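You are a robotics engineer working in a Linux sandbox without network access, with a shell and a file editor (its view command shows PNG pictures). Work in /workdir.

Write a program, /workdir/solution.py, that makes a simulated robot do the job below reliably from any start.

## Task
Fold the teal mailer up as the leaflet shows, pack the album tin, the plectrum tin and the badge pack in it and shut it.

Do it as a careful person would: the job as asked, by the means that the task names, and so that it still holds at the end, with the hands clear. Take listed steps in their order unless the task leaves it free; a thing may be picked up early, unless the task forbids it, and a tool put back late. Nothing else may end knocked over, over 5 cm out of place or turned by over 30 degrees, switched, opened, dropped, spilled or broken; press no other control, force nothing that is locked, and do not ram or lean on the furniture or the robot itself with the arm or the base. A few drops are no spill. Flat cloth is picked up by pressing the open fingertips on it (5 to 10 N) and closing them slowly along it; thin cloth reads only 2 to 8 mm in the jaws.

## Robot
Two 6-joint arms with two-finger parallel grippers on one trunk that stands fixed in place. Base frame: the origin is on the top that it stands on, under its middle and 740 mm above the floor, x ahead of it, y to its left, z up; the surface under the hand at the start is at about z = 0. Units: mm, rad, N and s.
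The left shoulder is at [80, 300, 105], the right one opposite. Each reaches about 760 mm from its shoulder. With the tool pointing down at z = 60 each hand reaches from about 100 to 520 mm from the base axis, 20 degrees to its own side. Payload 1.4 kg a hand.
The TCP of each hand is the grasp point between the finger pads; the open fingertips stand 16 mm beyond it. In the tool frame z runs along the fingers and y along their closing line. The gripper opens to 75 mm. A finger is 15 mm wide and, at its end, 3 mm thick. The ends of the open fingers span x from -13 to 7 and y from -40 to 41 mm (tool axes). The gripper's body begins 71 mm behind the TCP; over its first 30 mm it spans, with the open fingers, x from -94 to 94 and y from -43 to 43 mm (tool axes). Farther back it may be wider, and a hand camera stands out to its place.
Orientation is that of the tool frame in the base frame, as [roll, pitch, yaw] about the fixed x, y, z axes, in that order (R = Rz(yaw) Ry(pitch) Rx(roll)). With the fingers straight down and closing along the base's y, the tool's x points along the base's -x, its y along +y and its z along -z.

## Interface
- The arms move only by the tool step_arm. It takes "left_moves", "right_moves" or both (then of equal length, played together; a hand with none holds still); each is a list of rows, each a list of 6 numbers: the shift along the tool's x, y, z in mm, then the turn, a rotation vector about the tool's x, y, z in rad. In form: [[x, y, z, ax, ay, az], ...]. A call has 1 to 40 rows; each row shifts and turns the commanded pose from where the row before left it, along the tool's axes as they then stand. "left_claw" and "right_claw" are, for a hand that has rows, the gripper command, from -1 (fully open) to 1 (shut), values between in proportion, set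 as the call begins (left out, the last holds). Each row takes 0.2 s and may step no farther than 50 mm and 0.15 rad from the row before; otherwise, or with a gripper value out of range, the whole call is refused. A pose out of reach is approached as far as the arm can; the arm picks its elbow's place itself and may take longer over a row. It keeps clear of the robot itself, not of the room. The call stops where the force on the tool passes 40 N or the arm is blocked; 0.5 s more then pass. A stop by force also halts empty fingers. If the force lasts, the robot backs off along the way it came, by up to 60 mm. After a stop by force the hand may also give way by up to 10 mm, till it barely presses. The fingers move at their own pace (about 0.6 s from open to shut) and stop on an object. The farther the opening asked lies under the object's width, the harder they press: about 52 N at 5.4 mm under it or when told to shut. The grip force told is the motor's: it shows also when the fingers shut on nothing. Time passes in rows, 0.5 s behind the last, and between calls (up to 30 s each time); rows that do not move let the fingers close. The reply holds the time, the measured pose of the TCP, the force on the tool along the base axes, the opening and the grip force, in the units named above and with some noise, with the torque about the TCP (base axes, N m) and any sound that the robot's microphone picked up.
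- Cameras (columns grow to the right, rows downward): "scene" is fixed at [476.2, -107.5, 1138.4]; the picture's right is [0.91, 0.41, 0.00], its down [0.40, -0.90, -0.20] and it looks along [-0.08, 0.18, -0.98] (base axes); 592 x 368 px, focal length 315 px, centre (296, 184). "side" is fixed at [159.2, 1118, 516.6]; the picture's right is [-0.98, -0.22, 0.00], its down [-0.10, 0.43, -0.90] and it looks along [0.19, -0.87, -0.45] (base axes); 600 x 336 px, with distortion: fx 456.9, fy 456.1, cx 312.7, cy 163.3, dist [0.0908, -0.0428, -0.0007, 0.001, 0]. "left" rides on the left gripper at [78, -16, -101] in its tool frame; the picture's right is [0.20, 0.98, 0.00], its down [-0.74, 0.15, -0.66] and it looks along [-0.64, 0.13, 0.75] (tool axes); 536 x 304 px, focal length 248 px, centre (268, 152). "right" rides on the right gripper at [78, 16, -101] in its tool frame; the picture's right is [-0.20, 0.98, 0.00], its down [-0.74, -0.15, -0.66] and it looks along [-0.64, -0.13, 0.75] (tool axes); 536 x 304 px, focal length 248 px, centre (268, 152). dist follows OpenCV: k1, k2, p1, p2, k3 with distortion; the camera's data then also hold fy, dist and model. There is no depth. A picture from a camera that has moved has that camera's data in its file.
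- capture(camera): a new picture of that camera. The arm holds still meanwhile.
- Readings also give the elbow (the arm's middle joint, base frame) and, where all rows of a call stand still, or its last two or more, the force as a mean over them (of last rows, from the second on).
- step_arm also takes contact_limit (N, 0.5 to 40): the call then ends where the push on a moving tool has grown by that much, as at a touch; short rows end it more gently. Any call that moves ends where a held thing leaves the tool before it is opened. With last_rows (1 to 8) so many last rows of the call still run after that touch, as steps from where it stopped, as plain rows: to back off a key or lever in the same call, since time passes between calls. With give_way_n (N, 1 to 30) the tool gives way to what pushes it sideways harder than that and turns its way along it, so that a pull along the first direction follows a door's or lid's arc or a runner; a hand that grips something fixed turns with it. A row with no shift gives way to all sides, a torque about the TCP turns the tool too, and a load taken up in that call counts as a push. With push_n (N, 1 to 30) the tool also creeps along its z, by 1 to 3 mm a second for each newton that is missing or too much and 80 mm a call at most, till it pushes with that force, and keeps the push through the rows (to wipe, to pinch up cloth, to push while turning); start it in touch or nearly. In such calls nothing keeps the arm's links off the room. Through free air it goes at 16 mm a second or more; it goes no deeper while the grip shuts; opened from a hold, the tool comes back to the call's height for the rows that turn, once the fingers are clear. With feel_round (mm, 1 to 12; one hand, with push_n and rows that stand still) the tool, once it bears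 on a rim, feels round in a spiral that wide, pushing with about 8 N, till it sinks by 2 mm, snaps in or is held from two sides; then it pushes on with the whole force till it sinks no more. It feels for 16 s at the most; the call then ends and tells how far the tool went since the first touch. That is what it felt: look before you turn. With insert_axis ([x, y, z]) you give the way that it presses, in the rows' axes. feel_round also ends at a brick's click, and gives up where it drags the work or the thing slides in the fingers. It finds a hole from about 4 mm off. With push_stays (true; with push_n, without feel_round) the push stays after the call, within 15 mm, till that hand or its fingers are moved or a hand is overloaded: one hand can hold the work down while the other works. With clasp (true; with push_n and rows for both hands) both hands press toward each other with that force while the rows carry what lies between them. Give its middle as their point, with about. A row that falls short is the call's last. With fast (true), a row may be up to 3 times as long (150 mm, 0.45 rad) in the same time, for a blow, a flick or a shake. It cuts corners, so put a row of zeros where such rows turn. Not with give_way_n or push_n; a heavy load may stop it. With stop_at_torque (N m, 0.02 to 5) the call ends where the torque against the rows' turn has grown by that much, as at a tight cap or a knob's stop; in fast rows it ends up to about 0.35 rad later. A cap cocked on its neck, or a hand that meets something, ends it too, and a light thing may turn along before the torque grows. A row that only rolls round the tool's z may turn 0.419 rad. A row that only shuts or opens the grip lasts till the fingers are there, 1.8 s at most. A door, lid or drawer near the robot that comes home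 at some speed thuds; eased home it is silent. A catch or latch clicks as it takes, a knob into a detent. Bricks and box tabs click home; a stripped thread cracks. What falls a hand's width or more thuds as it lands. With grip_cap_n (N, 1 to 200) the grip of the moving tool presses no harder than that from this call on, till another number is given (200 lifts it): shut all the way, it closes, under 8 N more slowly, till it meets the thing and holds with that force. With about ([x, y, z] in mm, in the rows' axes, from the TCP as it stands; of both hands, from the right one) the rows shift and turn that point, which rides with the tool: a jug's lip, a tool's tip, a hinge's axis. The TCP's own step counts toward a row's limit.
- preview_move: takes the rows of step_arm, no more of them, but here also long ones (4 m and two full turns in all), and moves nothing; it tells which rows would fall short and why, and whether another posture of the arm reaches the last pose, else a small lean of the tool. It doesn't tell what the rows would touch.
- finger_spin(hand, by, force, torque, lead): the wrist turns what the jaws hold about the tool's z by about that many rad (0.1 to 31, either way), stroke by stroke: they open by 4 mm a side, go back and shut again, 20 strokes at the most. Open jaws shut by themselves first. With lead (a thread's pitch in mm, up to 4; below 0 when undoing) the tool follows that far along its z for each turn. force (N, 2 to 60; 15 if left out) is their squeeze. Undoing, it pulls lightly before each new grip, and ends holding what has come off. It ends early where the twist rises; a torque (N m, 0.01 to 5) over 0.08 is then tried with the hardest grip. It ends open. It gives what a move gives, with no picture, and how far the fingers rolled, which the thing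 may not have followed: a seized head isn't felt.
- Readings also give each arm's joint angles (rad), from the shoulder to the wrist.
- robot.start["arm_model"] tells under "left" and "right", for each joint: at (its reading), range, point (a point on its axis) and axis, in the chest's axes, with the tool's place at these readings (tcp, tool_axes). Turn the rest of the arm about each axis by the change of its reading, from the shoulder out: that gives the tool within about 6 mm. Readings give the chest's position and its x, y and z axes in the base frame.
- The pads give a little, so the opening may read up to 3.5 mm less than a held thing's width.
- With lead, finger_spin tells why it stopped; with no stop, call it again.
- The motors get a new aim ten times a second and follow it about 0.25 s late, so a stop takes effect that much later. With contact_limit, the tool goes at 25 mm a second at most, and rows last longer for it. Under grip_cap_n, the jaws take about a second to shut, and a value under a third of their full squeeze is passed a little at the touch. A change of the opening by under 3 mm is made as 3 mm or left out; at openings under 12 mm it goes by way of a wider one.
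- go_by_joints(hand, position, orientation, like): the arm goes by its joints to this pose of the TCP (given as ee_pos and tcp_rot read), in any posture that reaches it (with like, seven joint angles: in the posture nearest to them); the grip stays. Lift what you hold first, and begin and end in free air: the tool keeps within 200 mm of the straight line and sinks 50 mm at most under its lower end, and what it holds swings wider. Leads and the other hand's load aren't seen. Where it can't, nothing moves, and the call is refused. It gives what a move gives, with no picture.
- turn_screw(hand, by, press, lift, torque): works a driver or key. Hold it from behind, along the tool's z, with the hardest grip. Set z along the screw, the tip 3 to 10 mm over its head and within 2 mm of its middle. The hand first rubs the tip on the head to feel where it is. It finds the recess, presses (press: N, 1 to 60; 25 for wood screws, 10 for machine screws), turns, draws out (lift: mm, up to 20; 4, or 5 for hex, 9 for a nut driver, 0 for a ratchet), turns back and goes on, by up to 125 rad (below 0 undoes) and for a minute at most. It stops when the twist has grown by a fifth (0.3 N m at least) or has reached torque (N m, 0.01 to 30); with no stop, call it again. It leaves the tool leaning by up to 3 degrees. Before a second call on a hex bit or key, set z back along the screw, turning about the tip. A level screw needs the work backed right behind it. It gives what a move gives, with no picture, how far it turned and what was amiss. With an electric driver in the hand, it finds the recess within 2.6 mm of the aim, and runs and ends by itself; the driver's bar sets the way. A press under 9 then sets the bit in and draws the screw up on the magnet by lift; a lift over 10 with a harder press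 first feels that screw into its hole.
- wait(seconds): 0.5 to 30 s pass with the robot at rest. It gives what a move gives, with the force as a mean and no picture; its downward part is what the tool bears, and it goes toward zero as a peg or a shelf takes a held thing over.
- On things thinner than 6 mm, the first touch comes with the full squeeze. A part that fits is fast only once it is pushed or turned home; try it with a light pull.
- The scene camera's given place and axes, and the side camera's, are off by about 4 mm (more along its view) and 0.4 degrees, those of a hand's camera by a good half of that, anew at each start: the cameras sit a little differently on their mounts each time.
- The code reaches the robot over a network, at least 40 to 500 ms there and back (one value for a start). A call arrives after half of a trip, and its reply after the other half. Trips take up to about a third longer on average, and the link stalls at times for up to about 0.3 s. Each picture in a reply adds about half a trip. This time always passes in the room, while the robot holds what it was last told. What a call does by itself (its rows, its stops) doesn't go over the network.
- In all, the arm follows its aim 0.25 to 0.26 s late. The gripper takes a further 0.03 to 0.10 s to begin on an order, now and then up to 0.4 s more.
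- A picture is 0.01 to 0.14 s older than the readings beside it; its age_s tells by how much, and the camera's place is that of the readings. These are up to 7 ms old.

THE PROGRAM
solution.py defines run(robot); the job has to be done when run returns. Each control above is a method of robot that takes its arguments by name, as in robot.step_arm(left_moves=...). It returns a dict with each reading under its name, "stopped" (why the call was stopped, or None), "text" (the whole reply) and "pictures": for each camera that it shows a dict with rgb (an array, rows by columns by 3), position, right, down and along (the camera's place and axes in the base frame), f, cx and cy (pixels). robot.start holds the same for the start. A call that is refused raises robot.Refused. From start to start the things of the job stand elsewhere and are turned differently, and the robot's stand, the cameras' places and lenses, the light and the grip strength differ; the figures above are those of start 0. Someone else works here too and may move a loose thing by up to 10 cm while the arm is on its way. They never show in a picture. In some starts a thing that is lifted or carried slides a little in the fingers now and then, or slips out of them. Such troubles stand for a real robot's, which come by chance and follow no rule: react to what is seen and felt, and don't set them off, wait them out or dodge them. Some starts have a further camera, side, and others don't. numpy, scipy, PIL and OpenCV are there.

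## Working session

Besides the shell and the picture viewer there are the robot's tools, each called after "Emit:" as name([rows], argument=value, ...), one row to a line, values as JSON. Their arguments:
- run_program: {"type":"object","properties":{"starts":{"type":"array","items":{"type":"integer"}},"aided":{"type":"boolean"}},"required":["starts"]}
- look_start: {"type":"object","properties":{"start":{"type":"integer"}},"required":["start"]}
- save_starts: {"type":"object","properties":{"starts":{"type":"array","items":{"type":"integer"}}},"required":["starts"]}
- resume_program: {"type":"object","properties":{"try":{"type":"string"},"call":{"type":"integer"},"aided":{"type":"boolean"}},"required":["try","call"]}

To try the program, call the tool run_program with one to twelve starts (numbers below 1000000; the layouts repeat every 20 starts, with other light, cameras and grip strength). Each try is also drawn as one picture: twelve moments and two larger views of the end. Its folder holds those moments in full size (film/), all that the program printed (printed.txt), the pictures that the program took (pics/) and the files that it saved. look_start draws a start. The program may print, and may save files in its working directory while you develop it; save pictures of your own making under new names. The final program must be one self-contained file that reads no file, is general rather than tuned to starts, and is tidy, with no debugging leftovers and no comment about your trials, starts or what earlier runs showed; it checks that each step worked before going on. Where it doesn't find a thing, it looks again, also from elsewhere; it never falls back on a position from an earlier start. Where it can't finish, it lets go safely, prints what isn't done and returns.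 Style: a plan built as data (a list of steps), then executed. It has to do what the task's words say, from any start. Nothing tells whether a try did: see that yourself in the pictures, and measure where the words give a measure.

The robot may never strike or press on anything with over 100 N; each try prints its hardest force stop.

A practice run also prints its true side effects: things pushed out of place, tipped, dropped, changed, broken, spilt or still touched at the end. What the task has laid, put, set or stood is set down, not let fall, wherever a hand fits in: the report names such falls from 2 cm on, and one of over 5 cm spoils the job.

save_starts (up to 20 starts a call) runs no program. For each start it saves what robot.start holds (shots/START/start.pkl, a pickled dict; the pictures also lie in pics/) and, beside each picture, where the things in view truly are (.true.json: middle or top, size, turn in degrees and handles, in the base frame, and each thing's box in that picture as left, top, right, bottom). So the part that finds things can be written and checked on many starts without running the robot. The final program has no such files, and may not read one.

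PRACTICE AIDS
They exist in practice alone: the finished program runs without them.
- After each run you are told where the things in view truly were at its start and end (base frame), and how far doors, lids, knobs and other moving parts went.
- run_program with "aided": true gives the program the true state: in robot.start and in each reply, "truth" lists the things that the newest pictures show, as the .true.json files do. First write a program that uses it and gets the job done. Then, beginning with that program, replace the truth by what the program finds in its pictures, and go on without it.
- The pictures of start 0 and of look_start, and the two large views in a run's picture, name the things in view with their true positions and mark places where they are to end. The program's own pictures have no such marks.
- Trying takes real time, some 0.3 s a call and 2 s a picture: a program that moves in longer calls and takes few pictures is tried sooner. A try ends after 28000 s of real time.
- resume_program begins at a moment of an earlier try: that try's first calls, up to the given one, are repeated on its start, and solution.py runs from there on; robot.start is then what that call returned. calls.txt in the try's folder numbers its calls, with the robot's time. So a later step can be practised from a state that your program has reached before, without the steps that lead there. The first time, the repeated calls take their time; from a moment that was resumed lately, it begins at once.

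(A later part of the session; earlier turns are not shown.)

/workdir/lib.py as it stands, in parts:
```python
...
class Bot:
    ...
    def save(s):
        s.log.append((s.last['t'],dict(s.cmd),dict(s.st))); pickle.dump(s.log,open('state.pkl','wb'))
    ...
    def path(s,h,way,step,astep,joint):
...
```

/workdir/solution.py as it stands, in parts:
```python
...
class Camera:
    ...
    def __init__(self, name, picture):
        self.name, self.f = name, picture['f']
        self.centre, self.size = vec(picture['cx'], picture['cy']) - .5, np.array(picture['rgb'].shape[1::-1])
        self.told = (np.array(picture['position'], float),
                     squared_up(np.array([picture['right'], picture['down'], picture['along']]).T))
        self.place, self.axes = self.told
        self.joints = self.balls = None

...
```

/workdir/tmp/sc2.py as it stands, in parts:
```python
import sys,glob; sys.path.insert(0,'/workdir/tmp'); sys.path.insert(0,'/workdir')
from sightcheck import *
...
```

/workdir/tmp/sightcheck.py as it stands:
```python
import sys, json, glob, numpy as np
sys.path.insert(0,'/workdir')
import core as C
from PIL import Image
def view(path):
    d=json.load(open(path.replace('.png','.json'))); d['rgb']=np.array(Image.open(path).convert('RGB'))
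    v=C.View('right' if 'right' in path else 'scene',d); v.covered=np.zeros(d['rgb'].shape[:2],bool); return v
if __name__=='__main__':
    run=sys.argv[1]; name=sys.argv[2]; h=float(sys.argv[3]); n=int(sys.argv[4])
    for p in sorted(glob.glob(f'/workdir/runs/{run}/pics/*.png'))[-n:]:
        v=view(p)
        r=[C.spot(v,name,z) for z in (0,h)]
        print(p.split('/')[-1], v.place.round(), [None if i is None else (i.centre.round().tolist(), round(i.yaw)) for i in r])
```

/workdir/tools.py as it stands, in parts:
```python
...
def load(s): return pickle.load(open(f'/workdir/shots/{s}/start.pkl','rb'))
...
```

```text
truly, at the end (base frame, mm): teal mailer middle [332.0, -25.0, 2.0], turned -87.0 degrees; album tin middle [340.0, -26.0, 11.0], turned 4.0 degrees; teal mailer inside top [336.0, -25.0, 3.0], turned -87.0 degrees; plectrum tin middle [342.0, -27.0, 27.0], turned 3.0 degrees; badge pack middle [341.0, -26.0, 43.0], turned -176.0 degrees; teal mailer right wall top middle [338.0, -120.0, 75.0], turned to 79.9 degrees (shut 90.0, open 0.0); teal mailer right front ear middle [305.0, -122.0, 37.0], turned to 89.5 degrees (shut 90.0, open 0.0); teal mailer right outer wall middle [338.0, -124.0, 38.0], turned to 89.7 degrees (shut 90.0, open 0.0); teal mailer right inner wall middle [337.0, -117.0, 40.0], turned to 99.4 degrees (shut 90.0, open 0.0); teal mailer right lid wing middle [339.0, -112.0, 45.0], turned to 89.2 degrees (shut 90.0, open 0.0); teal mailer right back ear middle [370.0, -119.0, 36.0], turned to 89.5 degrees (shut 90.0, open 0.0); mailer leaflet middle [629.0, 505.0, 133.0], turned -90.0 degrees; teal mailer left wall top middle [327.0, 70.0, 75.0], turned to 81.2 degrees (shut 90.0, open 0.0); teal mailer left outer wall middle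 [327.0, 73.0, 38.0], turned to 89.7 degrees (shut 90.0, open 0.0); teal mailer left front ear middle [294.0, 68.0, 37.0], turned to 89.5 degrees (shut 90.0, open 0.0); teal mailer left inner wall middle [327.0, 66.0, 40.0], turned to 98.1 degrees (shut 90.0, open 0.0)
truly, parts that move: teal mailer right inner wall turns from 90 (shut) to 0 (open) degrees: 0 at the start, 0 to 111.1 on the way, 99.4 at the end; teal mailer right wall top turns from 90 (shut) to 0 (open) degrees: 0 at the start, -0.1 to 95.9 on the way, 79.9 at the end; teal mailer right outer wall turns from 90 (shut) to 0 (open) degrees: -0 at the start, -0 to 90.2 on the way, 89.7 at the end; teal mailer right front ear turns from 90 (shut) to 0 (open) degrees: -0 at the start, -32.5 to 168.9 on the way, 89.5 at the end; teal mailer right back ear turns from 90 (shut) to 0 (open) degrees: 0 at the start, -35.9 to 171.7 on the way, 89.5 at the end; teal mailer front wall turns from 90 (shut) to 0 (open) degrees: 0 at the start, 0 to 148.8 on the way, 89.3 at the end; teal mailer back wall turns from 90 (shut) to 0 (open) degrees: -0 at the start, -0 to 150.9 on the way, 90.8 at the end; teal mailer left inner wall turns from 90 (shut) to 0 (open) degrees: 0 at the start, -0.1 to 102 on the way, 98.1 at the end
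Trying to shut the lid: the cameras do not make out the lid.
The mailer is folded, packed and shut.

start 122: the program ran to its end; ended at 912 s after 525 calls; force stops 0; side effects: none; picture: runs/076_start122/film.png
truly, at the start (base frame, mm): teal mailer middle [416.0, 39.0, 2.0], turned -93.0 degrees; album tin middle [189.0, -181.0, 8.0], turned 125.0 degrees; teal mailer inside top [420.0, 39.0, 3.0], turned -93.0 degrees; plectrum tin middle [548.0, -227.0, 8.0], turned -93.0 degrees; badge pack middle [302.0, -261.0, 8.0], turned 136.0 degrees; teal mailer left inner wall middle [426.0, 253.0, 2.0], turned to 0.0 degrees (shut 90.0, open 0.0); teal mailer left wall top middle [424.0, 214.0, 2.0], turned to 0.0 degrees (shut 90.0, open 0.0); teal mailer left outer wall middle [423.0, 174.0, 2.0], turned to -0.0 degrees (shut 90.0, open 0.0); teal mailer right inner wall middle [406.0, -175.0, 2.0], turned to 0.0 degrees (shut 90.0, open 0.0); teal mailer left front ear middle [328.0, 165.0, 2.0], turned to -0.0 degrees (shut 90.0, open 0.0); teal mailer right wall top middle [408.0, -135.0, 2.0], turned to 0.0 degrees (shut 90.0, open 0.0); teal mailer left back ear middle [516.0, 156.0, 2.0], turned to 0.0 degrees (shut 90.0, open 0.0); teal mailer right outer wall middle [410.0, -96.0, 2.0], turned to -0.0 degrees (shut 90.0, open 0.0); teal mailer right front ear middle [316.0, -78.0, 2.0], turned to -0.0 degrees (shut 90.0, open 0.0); teal mailer right back ear middle [504.0, -87.0, 2.0], turned to 0.0 degrees (shut 90.0, open 0.0); teal mailer left lid wing middle [611.0, 144.0, 2.0], turned to 0.0 degrees (shut 90.0, open 0.0)
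truly, at the end (base frame, mm): teal mailer middle [327.0, -26.0, 2.0], turned -88.0 degrees; album tin middle [335.0, -27.0, 11.0], turned 2.0 degrees; plectrum tin middle [336.0, -26.0, 27.0], turned -178.0 degrees; badge pack middle [337.0, -25.0, 43.0], turned -178.0 degrees; teal mailer right wall top middle [331.0, -121.0, 75.0], turned to 80.1 degrees (shut 90.0, open 0.0); teal mailer right outer wall middle [331.0, -124.0, 38.0], turned to 89.7 degrees (shut 90.0, open 0.0); teal mailer right inner wall middle [330.0, -117.0, 40.0], turned to 99.2 degrees (shut 90.0, open 0.0); teal mailer right lid wing middle [332.0, -113.0, 45.0], turned to 89.2 degrees (shut 90.0, open 0.0); teal mailer right back ear middle [362.0, -120.0, 36.0], turned to 89.5 degrees (shut 90.0, open 0.0); mailer leaflet middle [629.0, 505.0, 133.0], turned -90.0 degrees; teal mailer left wall top middle [323.0, 69.0, 75.0], turned to 80.6 degrees (shut 90.0, open 0.0); teal mailer left outer wall middle [323.0, 73.0, 38.0], turned to 89.7 degrees (shut 90.0, open 0.0); teal mailer left front ear middle [290.0, 68.0, 37.0], turned to 89.5 degrees (shut 90.0, open 0.0); teal mailer left inner wall middle [323.0, 65.0, 40.0], turned to 98.8 degrees (shut 90.0, open 0.0); teal mailer left back ear middle [355.0, 70.0, 36.0], turned to 89.5 degrees (shut 90.0, open 0.0); teal mailer left lid wing middle [325.0, 55.0, 46.0], turned to 103.2 degrees (shut 90.0, open 0.0)
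truly, parts that move: teal mailer left inner wall turns from 90 (shut) to 0 (open) degrees: 0 at the start, 0 to 107.1 on the way, 98.8 at the end; teal mailer left wall top turns from 90 (shut) to 0 (open) degrees: 0 at the start, 0 to 98.2 on the way, 80.6 at the end; teal mailer left outer wall turns from 90 (shut) to 0 (open) degrees: -0 at the start, -0.1 to 89.9 on the way, 89.7 at the end; teal mailer right inner wall turns from 90 (shut) to 0 (open) degrees: 0 at the start, 0 to 111.7 on the way, 99.2 at the end; teal mailer left front ear turns from 90 (shut) to 0 (open) degrees: -0 at the start, -37 to 165.9 on the way, 89.5 at the end; teal mailer right wall top turns from 90 (shut) to 0 (open) degrees: 0 at the start, 0 to 96.2 on the way, 80.1 at the end; teal mailer left back ear turns from 90 (shut) to 0 (open) degrees: 0 at the start, -61.3 to 172 on the way, 89.5 at the end; teal mailer right outer wall turns from 90 (shut) to 0 (open) degrees: -0 at the start, -0 to 90.3 on the way, 89.7 at the end
The mailer is folded, packed and shut.

start 123: the program ran to its end; ended at 1071 s after 484 calls; force stops 1, the hardest at 40 N; side effects: none; picture: runs/076_start123/film.png
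truly, at the start (base frame, mm): teal mailer middle [217.0, 71.0, 2.0], turned -27.0 degrees; album tin middle [269.0, -165.0, 8.0], turned 141.0 degrees; teal mailer inside top [219.0, 75.0, 3.0], turned -27.0 degrees; plectrum tin middle [581.0, -293.0, 8.0], turned 93.0 degrees; badge pack middle [459.0, -163.0, 8.0], turned -82.0 degrees; teal mailer tuck flap middle [346.0, 319.0, 2.0], turned to -0.0 degrees (shut 90.0, open 0.0); teal mailer right lid wing middle [406.0, 186.0, 2.0], turned to 0.0 degrees (shut 90.0, open 0.0); teal mailer lid middle [304.0, 239.0, 2.0], turned to -0.0 degrees (shut 90.0, open 0.0); teal mailer back wall middle [261.0, 156.0, 2.0], turned to -0.0 degrees (shut 90.0, open 0.0); teal mailer left lid wing middle [203.0, 292.0, 2.0], turned to 0.0 degrees (shut 90.0, open 0.0); teal mailer right back ear middle [368.0, 99.0, 2.0], turned to 0.0 degrees (shut 90.0, open 0.0); mailer leaflet middle [629.0, 455.0, 133.0], turned -90.0 degrees; teal mailer right front ear middle [281.0, -68.0, 2.0], turned to -0.0 degrees (shut 90.0, open 0.0); teal mailer left back ear middle [153.0, 211.0, 2.0], turned to 0.0 degrees (shut 90.0, open 0.0); teal mailer right inner wall middle [407.0, -27.0, 2.0], turned to 0.0 degrees (shut 90.0, open 0.0); teal mailer right wall top middle [372.0, -9.0, 2.0], turned to 0.0 degrees (shut 90.0, open 0.0)
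truly, at the end (base frame, mm): teal mailer middle [321.0, -23.0, 2.0], turned -88.0 degrees; album tin middle [329.0, -26.0, 11.0], turned -178.0 degrees; teal mailer right wall top middle [325.0, -118.0, 75.0], turned to 81.1 degrees (shut 90.0, open 0.0); teal mailer right front ear middle [292.0, -120.0, 37.0], turned to 89.5 degrees (shut 90.0, open 0.0); teal mailer right outer wall middle [325.0, -122.0, 38.0], turned to 89.7 degrees (shut 90.0, open 0.0); teal mailer right inner wall middle [325.0, -115.0, 40.0], turned to 98.2 degrees (shut 90.0, open 0.0); teal mailer right lid wing middle [326.0, -111.0, 45.0], turned to 89.2 degrees (shut 90.0, open 0.0); teal mailer right back ear middle [357.0, -117.0, 36.0], turned to 89.5 degrees (shut 90.0, open 0.0); mailer leaflet middle [629.0, 455.0, 133.0], turned -90.0 degrees; bench video light middle [296.0, 760.0, 257.0], turned 54.0 degrees; teal mailer left wall top middle [317.0, 72.0, 75.0], turned to 81.1 degrees (shut 90.0, open 0.0); teal mailer left outer wall middle [317.0, 75.0, 38.0], turned to 89.7 degrees (shut 90.0, open 0.0); teal mailer left front ear middle [285.0, 70.0, 37.0], turned to 89.5 degrees (shut 90.0, open 0.0); teal mailer left inner wall middle [318.0, 68.0, 40.0], turned to 98.3 degrees (shut 90.0, open 0.0); teal mailer left back ear middle [349.0, 73.0, 36.0], turned to 89.5 degrees (shut 90.0, open 0.0); teal mailer left lid wing middle [319.0, 57.0, 46.0], turned to 103.2 degrees (shut 90.0, open 0.0)
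truly, parts that move: teal mailer tuck flap turns from 90 (shut) to 0 (open) degrees: -0 at the start, -0 to 125.6 on the way, 88.4 at the end; teal mailer right lid wing turns from 90 (shut) to 0 (open) degrees: 0 at the start, 0 to 106.9 on the way, 89.2 at the end; teal mailer lid turns from 90 (shut) to 0 (open) degrees: -0 at the start, -5.2 to 91.3 on the way, 91.3 at the end; teal mailer back wall turns from 90 (shut) to 0 (open) degrees: -0 at the start, -0.1 to 152.9 on the way, 91 at the end; teal mailer left lid wing turns from 90 (shut) to 0 (open) degrees: 0 at the start, -1.4 to 172 on the way, 103.2 at the end; teal mailer right back ear turns from 90 (shut) to 0 (open) degrees: 0 at the start, -43.4 to 171.9 on the way, 89.5 at the end; teal mailer right front ear turns from 90 (shut) to 0 (open) degrees: -0 at the start, -47.4 to 172 on the way, 89.5 at the end; teal mailer left back ear turns from 90 (shut) to 0 (open) degrees: 0 at the start, -43.4 to 171.8 on the way, 89.5 at the end
Trying to lay the things aside: the plectrum tin does not stay put.
The mailer is folded, packed and shut.

start 124: the program ran to its end; ended at 1002 s after 545 calls; force stops 1, the hardest at 40 N; side effects: none; picture: runs/076_start124/film.png
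truly, at the start (base frame, mm): teal mailer middle [173.0, 106.0, 2.0], turned -122.0 degrees; album tin middle [178.0, -232.0, 8.0], turned -84.0 degrees; teal mailer inside top [177.0, 104.0, 3.0], turned -122.0 degrees; plectrum tin middle [440.0, -322.0, 8.0], turned 26.0 degrees; badge pack middle [312.0, -217.0, 8.0], turned 167.0 degrees; teal mailer left inner wall middle [286.0, 288.0, 2.0], turned to 0.0 degrees (shut 90.0, open 0.0); teal mailer left wall top middle [265.0, 255.0, 2.0], turned to 0.0 degrees (shut 90.0, open 0.0); teal mailer left back ear middle [317.0, 160.0, 2.0], turned to 0.0 degrees (shut 90.0, open 0.0); teal mailer left outer wall middle [244.0, 221.0, 2.0], turned to -0.0 degrees (shut 90.0, open 0.0); teal mailer left lid wing middle [394.0, 104.0, 2.0], turned to 0.0 degrees (shut 90.0, open 0.0); teal mailer right lid wing middle [274.0, -91.0, 2.0], turned to 0.0 degrees (shut 90.0, open 0.0); teal mailer left front ear middle [157.0, 259.0, 2.0], turned to -0.0 degrees (shut 90.0, open 0.0); teal mailer tuck flap middle [411.0, -41.0, 2.0], turned to -0.0 degrees (shut 90.0, open 0.0); teal mailer back wall middle [255.0, 56.0, 2.0], turned to -0.0 degrees (shut 90.0, open 0.0); mailer leaflet middle [629.0, 505.0, 133.0], turned -90.0 degrees; teal mailer lid middle [334.0, 6.0, 2.0], turned to -0.0 degrees (shut 90.0, open 0.0)
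truly, at the end (base frame, mm): teal mailer middle [329.0, -25.0, 2.0], turned -89.0 degrees; album tin middle [338.0, -24.0, 11.0], turned -179.0 degrees; teal mailer inside top [333.0, -25.0, 3.0], turned -89.0 degrees; plectrum tin middle [340.0, -24.0, 27.0], turned 2.0 degrees; badge pack middle [340.0, -26.0, 43.0], turned -180.0 degrees; teal mailer right wall top middle [330.0, -120.0, 75.0], turned to 79.8 degrees (shut 90.0, open 0.0); teal mailer right front ear middle [297.0, -121.0, 37.0], turned to 89.5 degrees (shut 90.0, open 0.0); teal mailer right outer wall middle [330.0, -123.0, 38.0], turned to 89.7 degrees (shut 90.0, open 0.0); teal mailer right inner wall middle [330.0, -116.0, 40.0], turned to 99.6 degrees (shut 90.0, open 0.0); teal mailer right lid wing middle [332.0, -112.0, 45.0], turned to 89.2 degrees (shut 90.0, open 0.0); teal mailer right back ear middle [362.0, -120.0, 36.0], turned to 89.5 degrees (shut 90.0, open 0.0); mailer leaflet middle [629.0, 505.0, 133.0], turned -90.0 degrees; teal mailer left wall top middle [328.0, 70.0, 75.0], turned to 81.0 degrees (shut 90.0, open 0.0); teal mailer left outer wall middle [328.0, 74.0, 38.0], turned to 89.7 degrees (shut 90.0, open 0.0); teal mailer left front ear middle [295.0, 70.0, 37.0], turned to 89.5 degrees (shut 90.0, open 0.0); teal mailer left inner wall middle [328.0, 66.0, 40.0], turned to 98.4 degrees (shut 90.0, open 0.0)
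truly, parts that move: teal mailer left inner wall turns from 90 (shut) to 0 (open) degrees: 0 at the start, -0.1 to 111.6 on the way, 98.4 at the end; teal mailer left wall top turns from 90 (shut) to 0 (open) degrees: 0 at the start, 0 to 98.3 on the way, 81 at the end; teal mailer left back ear turns from 90 (shut) to 0 (open) degrees: 0 at the start, -38.5 to 171.9 on the way, 89.5 at the end; teal mailer left outer wall turns from 90 (shut) to 0 (open) degrees: -0 at the start, -0.1 to 90.3 on the way, 89.7 at the end; teal mailer left lid wing turns from 90 (shut) to 0 (open) degrees: 0 at the start, -0.7 to 172 on the way, 103.2 at the end; teal mailer right lid wing turns from 90 (shut) to 0 (open) degrees: 0 at the start, 0 to 102.7 on the way, 89.2 at the end; teal mailer left front ear turns from 90 (shut) to 0 (open) degrees: -0 at the start, -43.4 to 168.3 on the way, 89.5 at the end; teal mailer tuck flap turns from 90 (shut) to 0 (open) degrees: -0 at the start, -0 to 126.9 on the way, 88.4 at the end
Trying to fold up the back wall: stopped in row 6 (left hand): the force on the tool passed its limit at 40 N (the readings are from after the stop); the commanded pose is now the measured one.
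The mailer is folded, packed and shut.

start 125: the program ran to its end; ended at 855 s after 458 calls; force stops 0; side effects: none; picture: runs/076_start125/film.png
truly, at the start (base frame, mm): teal mailer middle [342.0, 38.0, 2.0], turned -79.0 degrees; album tin middle [323.0, -285.0, 8.0], turned -149.0 degrees; teal mailer inside top [346.0, 39.0, 3.0], turned -79.0 degrees; plectrum tin middle [446.0, -351.0, 8.0], turned 43.0 degrees; badge pack middle [560.0, -186.0, 8.0], turned -127.0 degrees; teal mailer left inner wall middle [300.0, 248.0, 2.0], turned to 0.0 degrees (shut 90.0, open 0.0); teal mailer left back ear middle [410.0, 176.0, 2.0], turned to 0.0 degrees (shut 90.0, open 0.0); teal mailer left wall top middle [308.0, 210.0, 2.0], turned to 0.0 degrees (shut 90.0, open 0.0); teal mailer right inner wall middle [385.0, -172.0, 2.0], turned to 0.0 degrees (shut 90.0, open 0.0); teal mailer left outer wall middle [315.0, 171.0, 2.0], turned to -0.0 degrees (shut 90.0, open 0.0); teal mailer left lid wing middle [505.0, 188.0, 2.0], turned to 0.0 degrees (shut 90.0, open 0.0); teal mailer right wall top middle [377.0, -133.0, 2.0], turned to 0.0 degrees (shut 90.0, open 0.0); teal mailer right outer wall middle [369.0, -94.0, 2.0], turned to -0.0 degrees (shut 90.0, open 0.0); teal mailer left front ear middle [226.0, 139.0, 2.0], turned to -0.0 degrees (shut 90.0, open 0.0); teal mailer right front ear middle [274.0, -99.0, 2.0], turned to -0.0 degrees (shut 90.0, open 0.0); teal mailer back wall middle [436.0, 57.0, 2.0], turned to -0.0 degrees (shut 90.0, open 0.0)
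truly, at the end (base frame, mm): teal mailer middle [319.0, -29.0, 2.0], turned -89.0 degrees; album tin middle [327.0, -33.0, 11.0], turned -180.0 degrees; teal mailer inside top [323.0, -29.0, 3.0], turned -89.0 degrees; plectrum tin middle [327.0, -33.0, 27.0], turned 1.0 degrees; badge pack middle [314.0, -34.0, 43.0], turned -180.0 degrees; teal mailer right wall top middle [320.0, -124.0, 75.0], turned to 81.4 degrees (shut 90.0, open 0.0); teal mailer right front ear middle [287.0, -124.0, 37.0], turned to 89.5 degrees (shut 90.0, open 0.0); teal mailer right outer wall middle [320.0, -127.0, 38.0], turned to 89.7 degrees (shut 90.0, open 0.0); teal mailer right inner wall middle [320.0, -120.0, 40.0], turned to 98.0 degrees (shut 90.0, open 0.0); teal mailer right lid wing middle [322.0, -116.0, 45.0], turned to 89.2 degrees (shut 90.0, open 0.0); teal mailer right back ear middle [352.0, -123.0, 36.0], turned to 89.5 degrees (shut 90.0, open 0.0); mailer leaflet middle [629.0, 505.0, 133.0], turned -90.0 degrees; teal mailer left wall top middle [318.0, 67.0, 75.0], turned to 79.9 degrees (shut 90.0, open 0.0); teal mailer left outer wall middle [318.0, 70.0, 38.0], turned to 89.7 degrees (shut 90.0, open 0.0); teal mailer left front ear middle [285.0, 66.0, 37.0], turned to 89.5 degrees (shut 90.0, open 0.0); teal mailer left inner wall middle [318.0, 63.0, 40.0], turned to 99.5 degrees (shut 90.0, open 0.0)
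truly, parts that move: teal mailer left inner wall turns from 90 (shut) to 0 (open) degrees: 0 at the start, -0.1 to 112.1 on the way, 99.5 at the end; teal mailer left back ear turns from 90 (shut) to 0 (open) degrees: 0 at the start, -44.8 to 171.9 on the way, 89.5 at the end; teal mailer left wall top turns from 90 (shut) to 0 (open) degrees: 0 at the start, 0 to 98.2 on the way, 79.9 at the end; teal mailer right inner wall turns from 90 (shut) to 0 (open) degrees: 0 at the start, 0 to 111 on the way, 98 at the end; teal mailer left outer wall turns from 90 (shut) to 0 (open) degrees: -0 at the start, -0.1 to 90.3 on the way, 89.7 at the end; teal mailer left lid wing turns from 90 (shut) to 0 (open) degrees: 0 at the start, -1.2 to 172 on the way, 103.2 at the end; teal mailer right wall top turns from 90 (shut) to 0 (open) degrees: 0 at the start, 0 to 97.3 on the way, 81.4 at the end; teal mailer right outer wall turns from 90 (shut) to 0 (open) degrees: -0 at the start, -0 to 90.3 on the way, 89.7 at the end
The mailer is folded, packed and shut.

start 126: the program ran to its end; ended at 824 s after 482 calls; force stops 0; side effects: none; picture: runs/076_start126/film.png
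truly, at the start (base frame, mm): teal mailer middle [372.0, 46.0, 2.0], turned 86.0 degrees; album tin middle [336.0, -316.0, 8.0], turned -13.0 degrees; teal mailer inside top [368.0, 46.0, 3.0], turned 86.0 degrees; plectrum tin middle [110.0, -139.0, 8.0], turned -116.0 degrees; badge pack middle [555.0, -98.0, 8.0], turned 98.0 degrees; teal mailer right inner wall middle [388.0, 260.0, 2.0], turned to 0.0 degrees (shut 90.0, open 0.0); teal mailer right wall top middle [385.0, 220.0, 2.0], turned to 0.0 degrees (shut 90.0, open 0.0); teal mailer right outer wall middle [382.0, 181.0, 2.0], turned to -0.0 degrees (shut 90.0, open 0.0); teal mailer left inner wall middle [355.0, -167.0, 2.0], turned to 0.0 degrees (shut 90.0, open 0.0); teal mailer right front ear middle [475.0, 160.0, 2.0], turned to -0.0 degrees (shut 90.0, open 0.0); teal mailer right back ear middle [287.0, 174.0, 2.0], turned to 0.0 degrees (shut 90.0, open 0.0); teal mailer left wall top middle [358.0, -128.0, 2.0], turned to 0.0 degrees (shut 90.0, open 0.0); teal mailer left outer wall middle [361.0, -88.0, 2.0], turned to -0.0 degrees (shut 90.0, open 0.0); teal mailer left front ear middle [456.0, -82.0, 2.0], turned to -0.0 degrees (shut 90.0, open 0.0); teal mailer right lid wing middle [192.0, 175.0, 2.0], turned to 0.0 degrees (shut 90.0, open 0.0); teal mailer left back ear middle [269.0, -68.0, 2.0], turned to 0.0 degrees (shut 90.0, open 0.0)
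truly, at the end (base frame, mm): teal mailer middle [328.0, -18.0, 2.0], turned -88.0 degrees; teal mailer inside top [332.0, -18.0, 3.0], turned -88.0 degrees; plectrum tin middle [339.0, -12.0, 27.0], turned -176.0 degrees; badge pack middle [335.0, -16.0, 43.0], turned 2.0 degrees; teal mailer right wall top middle [331.0, -113.0, 75.0], turned to 81.0 degrees (shut 90.0, open 0.0); teal mailer right front ear middle [298.0, -114.0, 37.0], turned to 89.5 degrees (shut 90.0, open 0.0); teal mailer right outer wall middle [331.0, -116.0, 38.0], turned to 89.7 degrees (shut 90.0, open 0.0); teal mailer right inner wall middle [331.0, -109.0, 40.0], turned to 98.3 degrees (shut 90.0, open 0.0); teal mailer right lid wing middle [332.0, -105.0, 45.0], turned to 89.2 degrees (shut 90.0, open 0.0); teal mailer right back ear middle [363.0, -112.0, 36.0], turned to 89.5 degrees (shut 90.0, open 0.0); mailer leaflet middle [629.0, 505.0, 133.0], turned -90.0 degrees; teal mailer left wall top middle [325.0, 77.0, 75.0], turned to 81.4 degrees (shut 90.0, open 0.0); teal mailer left outer wall middle [324.0, 81.0, 38.0], turned to 89.7 degrees (shut 90.0, open 0.0); teal mailer left front ear middle [292.0, 76.0, 37.0], turned to 89.5 degrees (shut 90.0, open 0.0); teal mailer left inner wall middle [325.0, 74.0, 40.0], turned to 98.0 degrees (shut 90.0, open 0.0); teal mailer left back ear middle [356.0, 78.0, 36.0], turned to 89.5 degrees (shut 90.0, open 0.0)
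truly, parts that move: teal mailer right inner wall turns from 90 (shut) to 0 (open) degrees: 0 at the start, -0.1 to 111.1 on the way, 98.3 at the end; teal mailer right wall top turns from 90 (shut) to 0 (open) degrees: 0 at the start, -0.1 to 96 on the way, 81 at the end; teal mailer right outer wall turns from 90 (shut) to 0 (open) degrees: -0 at the start, -0 to 90.3 on the way, 89.7 at the end; teal mailer left inner wall turns from 90 (shut) to 0 (open) degrees: 0 at the start, 0 to 106 on the way, 98 at the end; teal mailer right front ear turns from 90 (shut) to 0 (open) degrees: -0 at the start, -39.7 to 168.7 on the way, 89.5 at the end; teal mailer right back ear turns from 90 (shut) to 0 (open) degrees: 0 at the start, -35.8 to 171.9 on the way, 89.5 at the end; teal mailer left wall top turns from 90 (shut) to 0 (open) degrees: 0 at the start, 0 to 98.2 on the way, 81.4 at the end; teal mailer left outer wall turns from 90 (shut) to 0 (open) degrees: -0 at the start, -0.4 to 90.3 on the way, 89.7 at the end
The mailer is folded, packed and shut.

start 127: the program ran to its end; ended at 896 s after 507 calls; force stops 0; side effects: none; picture: runs/076_start127/film.png
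truly, at the start (base frame, mm): teal mailer middle [304.0, 211.0, 2.0], turned 156.0 degrees; album tin middle [331.0, -138.0, 8.0], turned -143.0 degrees; teal mailer inside top [302.0, 208.0, 3.0], turned 156.0 degrees; plectrum tin middle [627.0, -93.0, 8.0], turned 142.0 degrees; badge pack middle [508.0, -142.0, 8.0], turned 30.0 degrees; teal mailer front wall middle [343.0, 298.0, 2.0], turned to 0.0 degrees (shut 90.0, open 0.0); teal mailer left front ear middle [453.0, 247.0, 2.0], turned to -0.0 degrees (shut 90.0, open 0.0); teal mailer left outer wall middle [427.0, 156.0, 2.0], turned to -0.0 degrees (shut 90.0, open 0.0); teal mailer left wall top middle [463.0, 140.0, 2.0], turned to 0.0 degrees (shut 90.0, open 0.0); teal mailer right front ear middle [232.0, 347.0, 2.0], turned to -0.0 degrees (shut 90.0, open 0.0); teal mailer left inner wall middle [499.0, 124.0, 2.0], turned to 0.0 degrees (shut 90.0, open 0.0); teal mailer back wall middle [265.0, 124.0, 2.0], turned to -0.0 degrees (shut 90.0, open 0.0); teal mailer right outer wall middle [181.0, 266.0, 2.0], turned to -0.0 degrees (shut 90.0, open 0.0); teal mailer left back ear middle [376.0, 76.0, 2.0], turned to 0.0 degrees (shut 90.0, open 0.0); teal mailer right wall top middle [144.0, 283.0, 2.0], turned to 0.0 degrees (shut 90.0, open 0.0); teal mailer right back ear middle [155.0, 175.0, 2.0], turned to 0.0 degrees (shut 90.0, open 0.0)
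truly, at the end (base frame, mm): teal mailer middle [321.0, -18.0, 2.0], turned -88.0 degrees; album tin middle [330.0, -17.0, 11.0], turned -178.0 degrees; plectrum tin middle [329.0, -17.0, 27.0], turned -177.0 degrees; badge pack middle [329.0, -19.0, 43.0], turned 2.0 degrees; teal mailer right wall top middle [324.0, -114.0, 75.0], turned to 81.7 degrees (shut 90.0, open 0.0); teal mailer right front ear middle [292.0, -115.0, 37.0], turned to 89.5 degrees (shut 90.0, open 0.0); teal mailer right outer wall middle [325.0, -117.0, 38.0], turned to 89.7 degrees (shut 90.0, open 0.0); teal mailer right inner wall middle [324.0, -110.0, 40.0], turned to 97.7 degrees (shut 90.0, open 0.0); teal mailer right lid wing middle [326.0, -106.0, 45.0], turned to 89.2 degrees (shut 90.0, open 0.0); mailer leaflet middle [629.0, 505.0, 133.0], turned -90.0 degrees; teal mailer left wall top middle [318.0, 77.0, 75.0], turned to 81.0 degrees (shut 90.0, open 0.0); teal mailer left outer wall middle [318.0, 80.0, 38.0], turned to 89.7 degrees (shut 90.0, open 0.0); teal mailer left front ear middle [285.0, 75.0, 37.0], turned to 89.5 degrees (shut 90.0, open 0.0); teal mailer left inner wall middle [318.0, 73.0, 40.0], turned to 98.4 degrees (shut 90.0, open 0.0); teal mailer left back ear middle [349.0, 78.0, 36.0], turned to 89.5 degrees (shut 90.0, open 0.0); teal mailer left lid wing middle [320.0, 62.0, 46.0], turned to 103.2 degrees (shut 90.0, open 0.0)
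truly, parts that move: teal mailer front wall turns from 90 (shut) to 0 (open) degrees: 0 at the start, 0 to 150.4 on the way, 89.3 at the end; teal mailer left front ear turns from 90 (shut) to 0 (open) degrees: -0 at the start, -37.8 to 163.2 on the way, 89.5 at the end; teal mailer left outer wall turns from 90 (shut) to 0 (open) degrees: -0 at the start, -0.1 to 90.3 on the way, 89.7 at the end; teal mailer left wall top turns from 90 (shut) to 0 (open) degrees: 0 at the start, 0 to 98.3 on the way, 81 at the end; teal mailer right front ear turns from 90 (shut) to 0 (open) degrees: -0 at the start, -37.8 to 168.2 on the way, 89.5 at the end; teal mailer left inner wall turns from 90 (shut) to 0 (open) degrees: 0 at the start, 0 to 104.6 on the way, 98.4 at the end; teal mailer back wall turns from 90 (shut) to 0 (open) degrees: -0 at the start, -0 to 154.1 on the way, 91 at the end; teal mailer right outer wall turns from 90 (shut) to 0 (open) degrees: -0 at the start, -0.1 to 90.3 on the way, 89.7 at the end
The mailer is folded, packed and shut.
```

```bash
cd /workdir && cmp solution.py runs/076_start127/solution.py && echo same && python - <<'EOF'
import glob, json, numpy as np, sys
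sys.path.insert(0,'/workdir/tmp')
from sightcheck import *
from PIL import Image, ImageDraw
M=Image.new('RGB',(420*4,261*3))
for i,s in enumerate(range(116,128)):
    im=Image.open(sorted(glob.glob(f'runs/076_start{s}/film/*.png'))[-1]).convert('RGB').resize((420,261))
    ImageDraw.Draw(im).text((4,4),str(s),fill=(255,255,0)); M.paste(im,(420*(i%4),261*(i//4)))
M.save('tmp/ends_076.png')
rows=[]
for s in (123,126):
    ps=[]
    for p in sorted(glob.glob(f'runs/076_start{s}/pics/*_right.png'))[-34:]:
        j=json.load(open(p.replace('.png','.json'))); P=np.array(j['position']); A=np.array(j['along'])
        if abs(P[1]+20)<60 and 120<P[0]<200 and 175<P[2]<215 and A[0]>.8: ps.append(p)
    print(s,[p.split('/')[-1] for p in ps]); rows.append(ps[-7:])
W=Image.new('RGB',(402*4,228*4))
for r,ps in enumerate(rows):
    for i,p in enumerate(ps):
        im=Image.open(p).convert('RGB').resize((402,228)); ImageDraw.Draw(im).text((4,4),p[10:],fill=(255,255,0))
        W.paste(im,(402*(i%4),228*(2*r+i//4)))
W.save('tmp/packs_076.png')
EOF
```

```text
same
123 ['422_right.png', '427_right.png', '429_right.png', '440_right.png', '445_right.png', '447_right.png', '458_right.png', '463_right.png']
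126 ['420_right.png', '425_right.png', '427_right.png', '438_right.png', '443_right.png', '445_right.png', '456_right.png', '461_right.png']
```

View /workdir/tmp/ends_076.png

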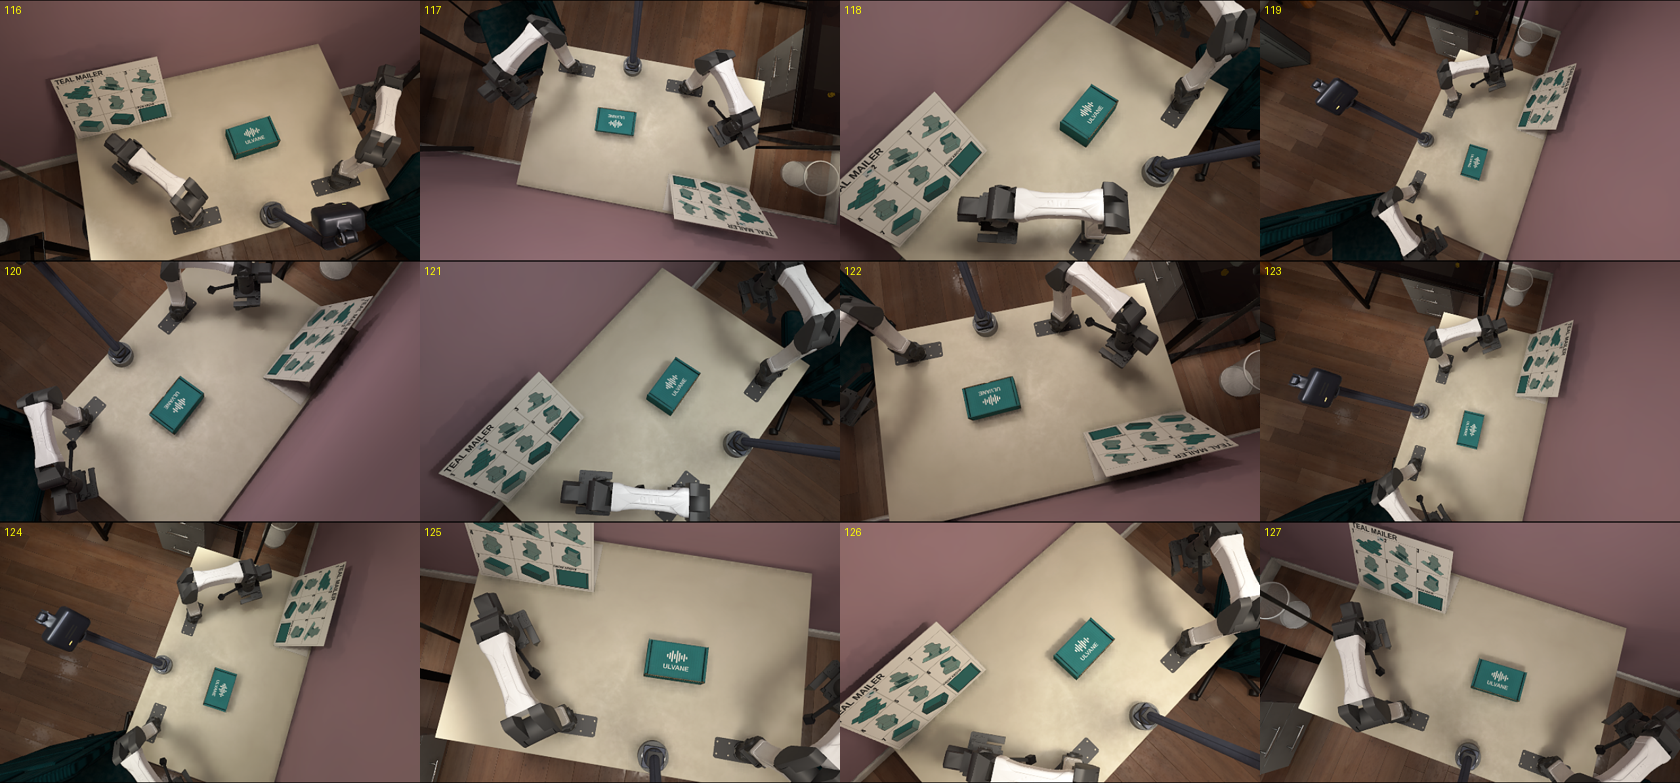

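View /workdir/tmp/packs_076.png

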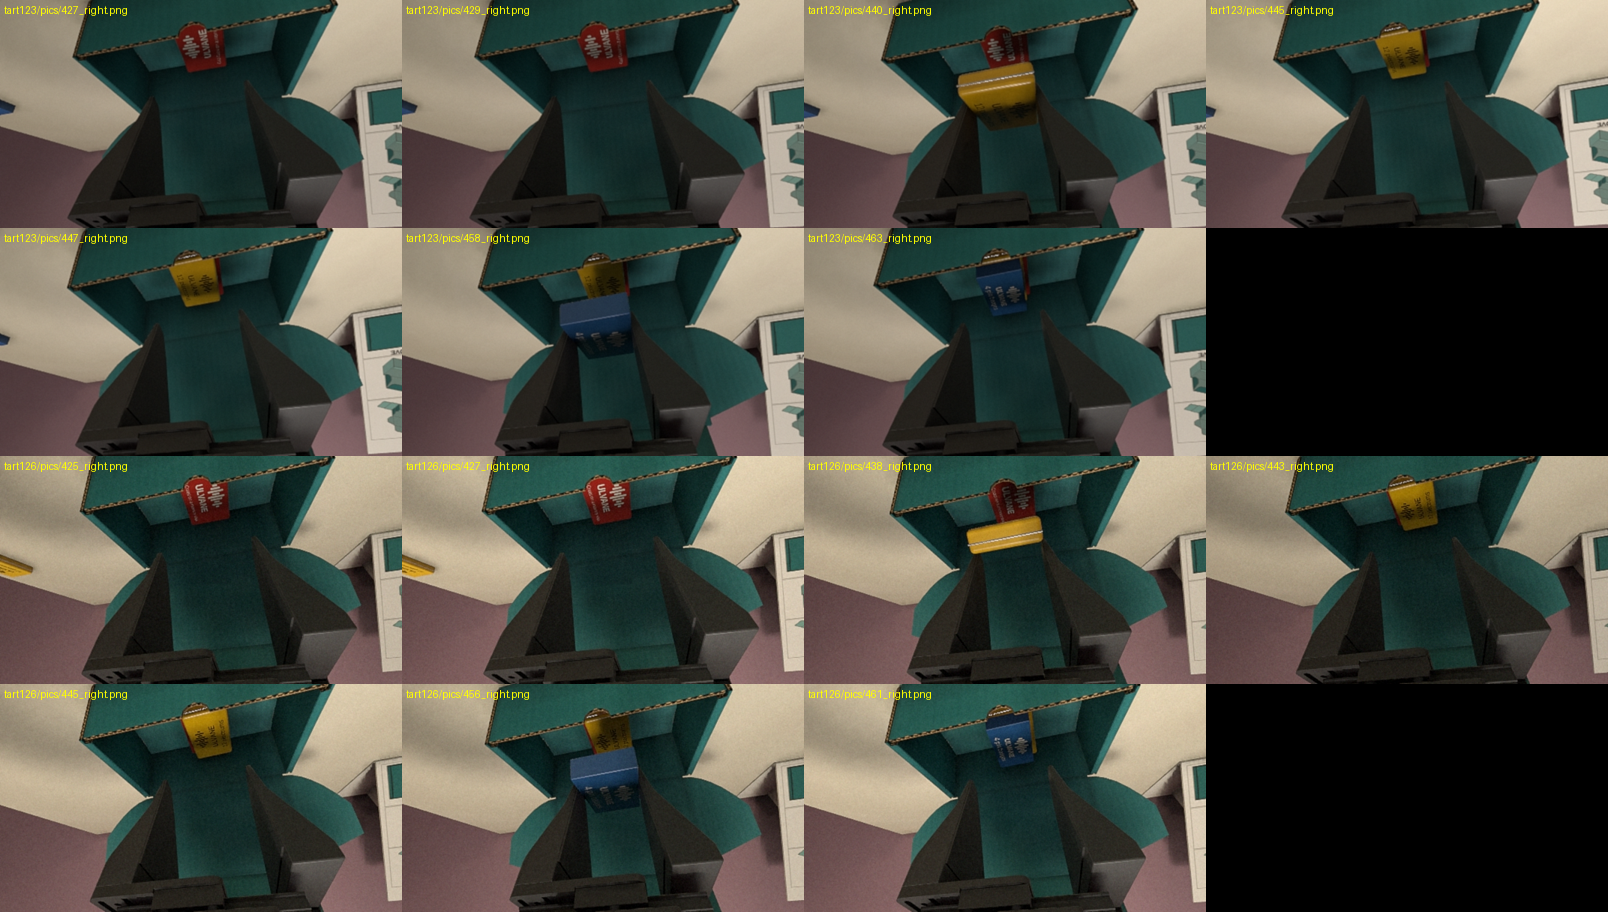

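View /workdir/runs/076_start121/film.png

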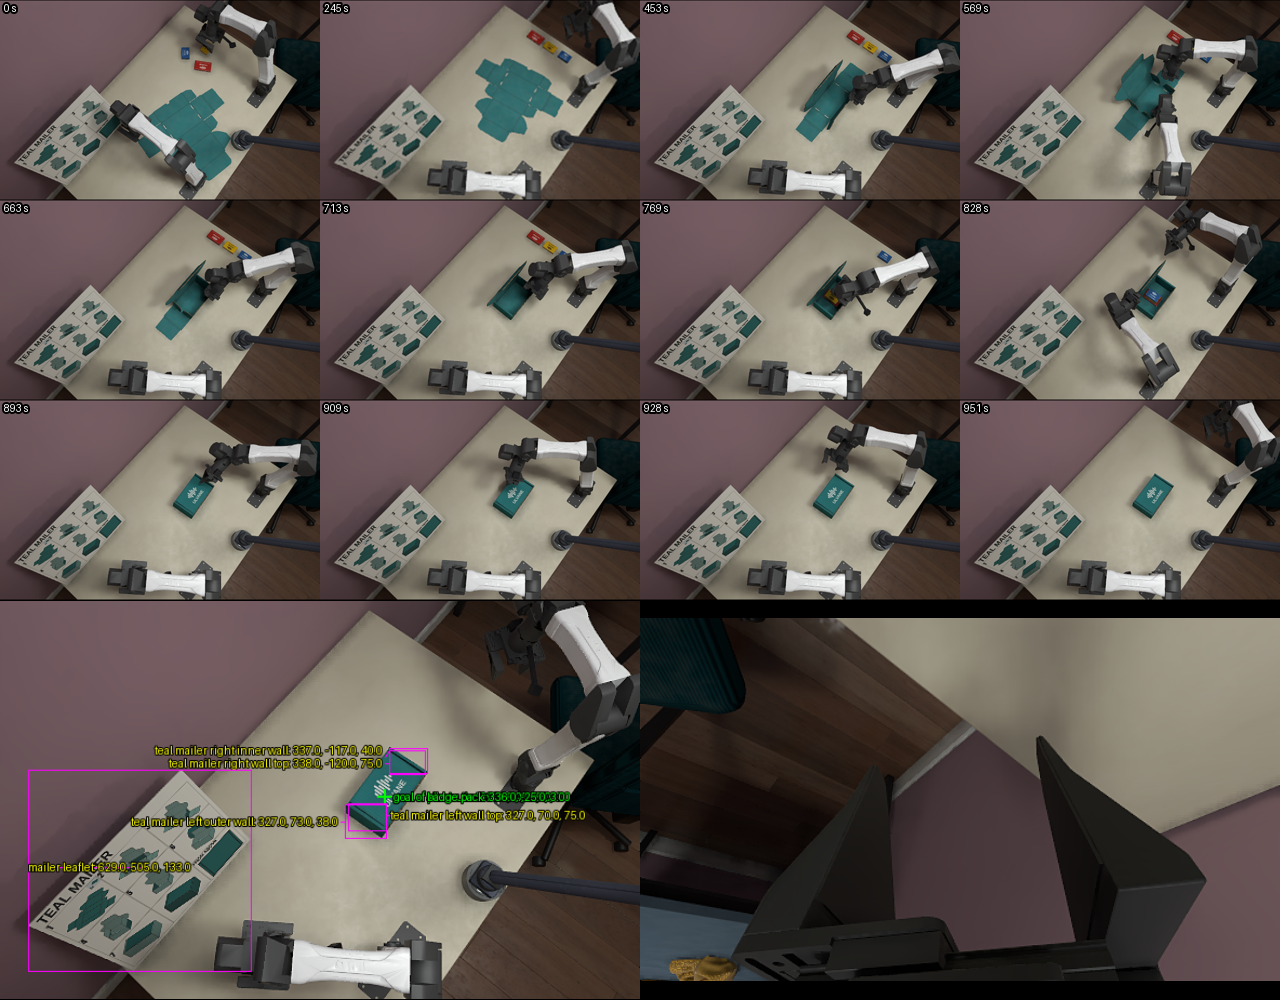

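```bash
cd /workdir && python - <<'EOF'
import glob
from PIL import Image, ImageDraw
ps=sorted(glob.glob('runs/076_start121/pics/*_right.png'))[-12:]
W=Image.new('RGB',(402*4,228*3))
for i,p in enumerate(ps):
    im=Image.open(p).convert('RGB').resize((402,228)); ImageDraw.Draw(im).text((4,4),p.split('/')[-1],fill=(255,255,0))
    W.paste(im,(402*(i%4),228*(i//4)))
W.save('tmp/lid121.png')
EOF
cmp solution.py tmp/core_076.py && grep -c "" solution.py && grep -n -E "open\(|import dev|truth|sys\.path" solution.py
```

```text
2085
```

View /workdir/tmp/lid121.png

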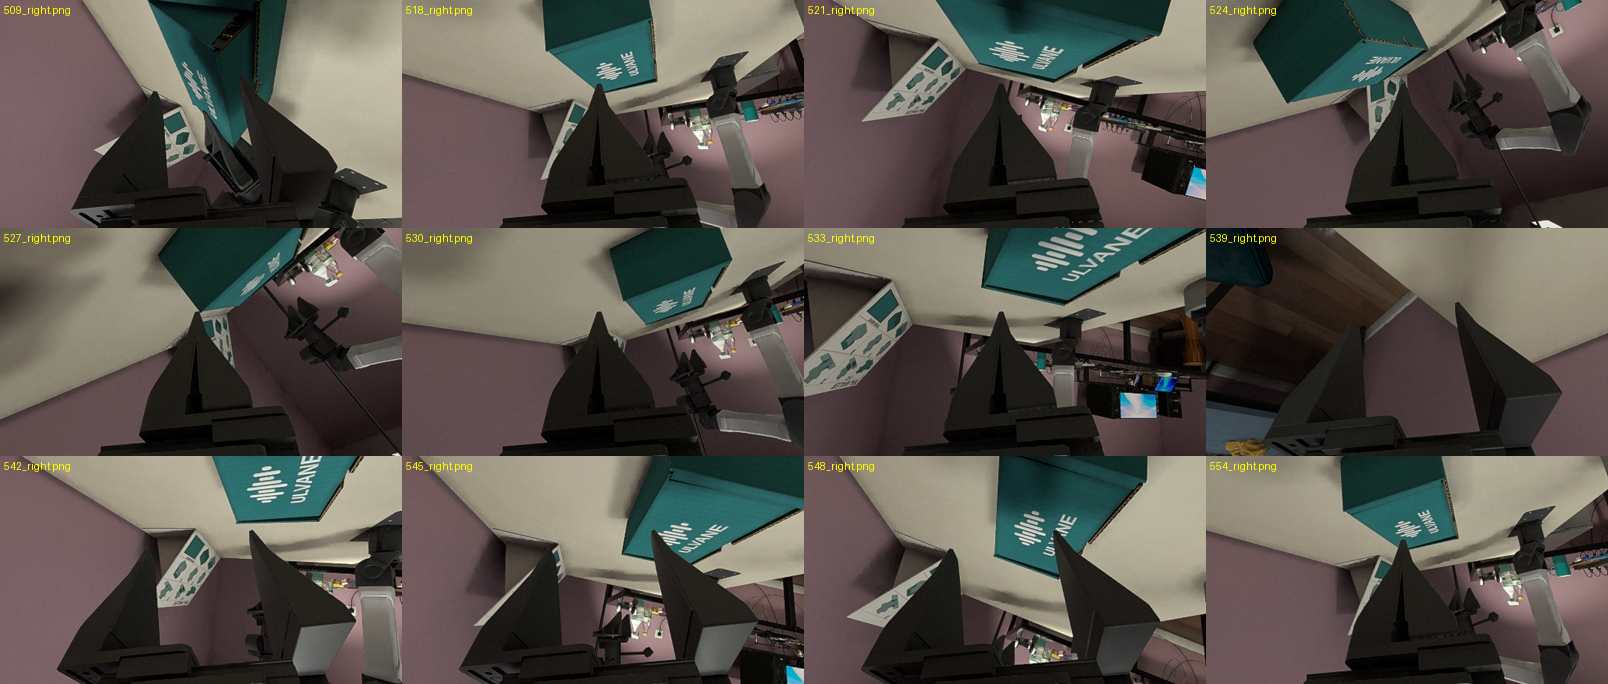

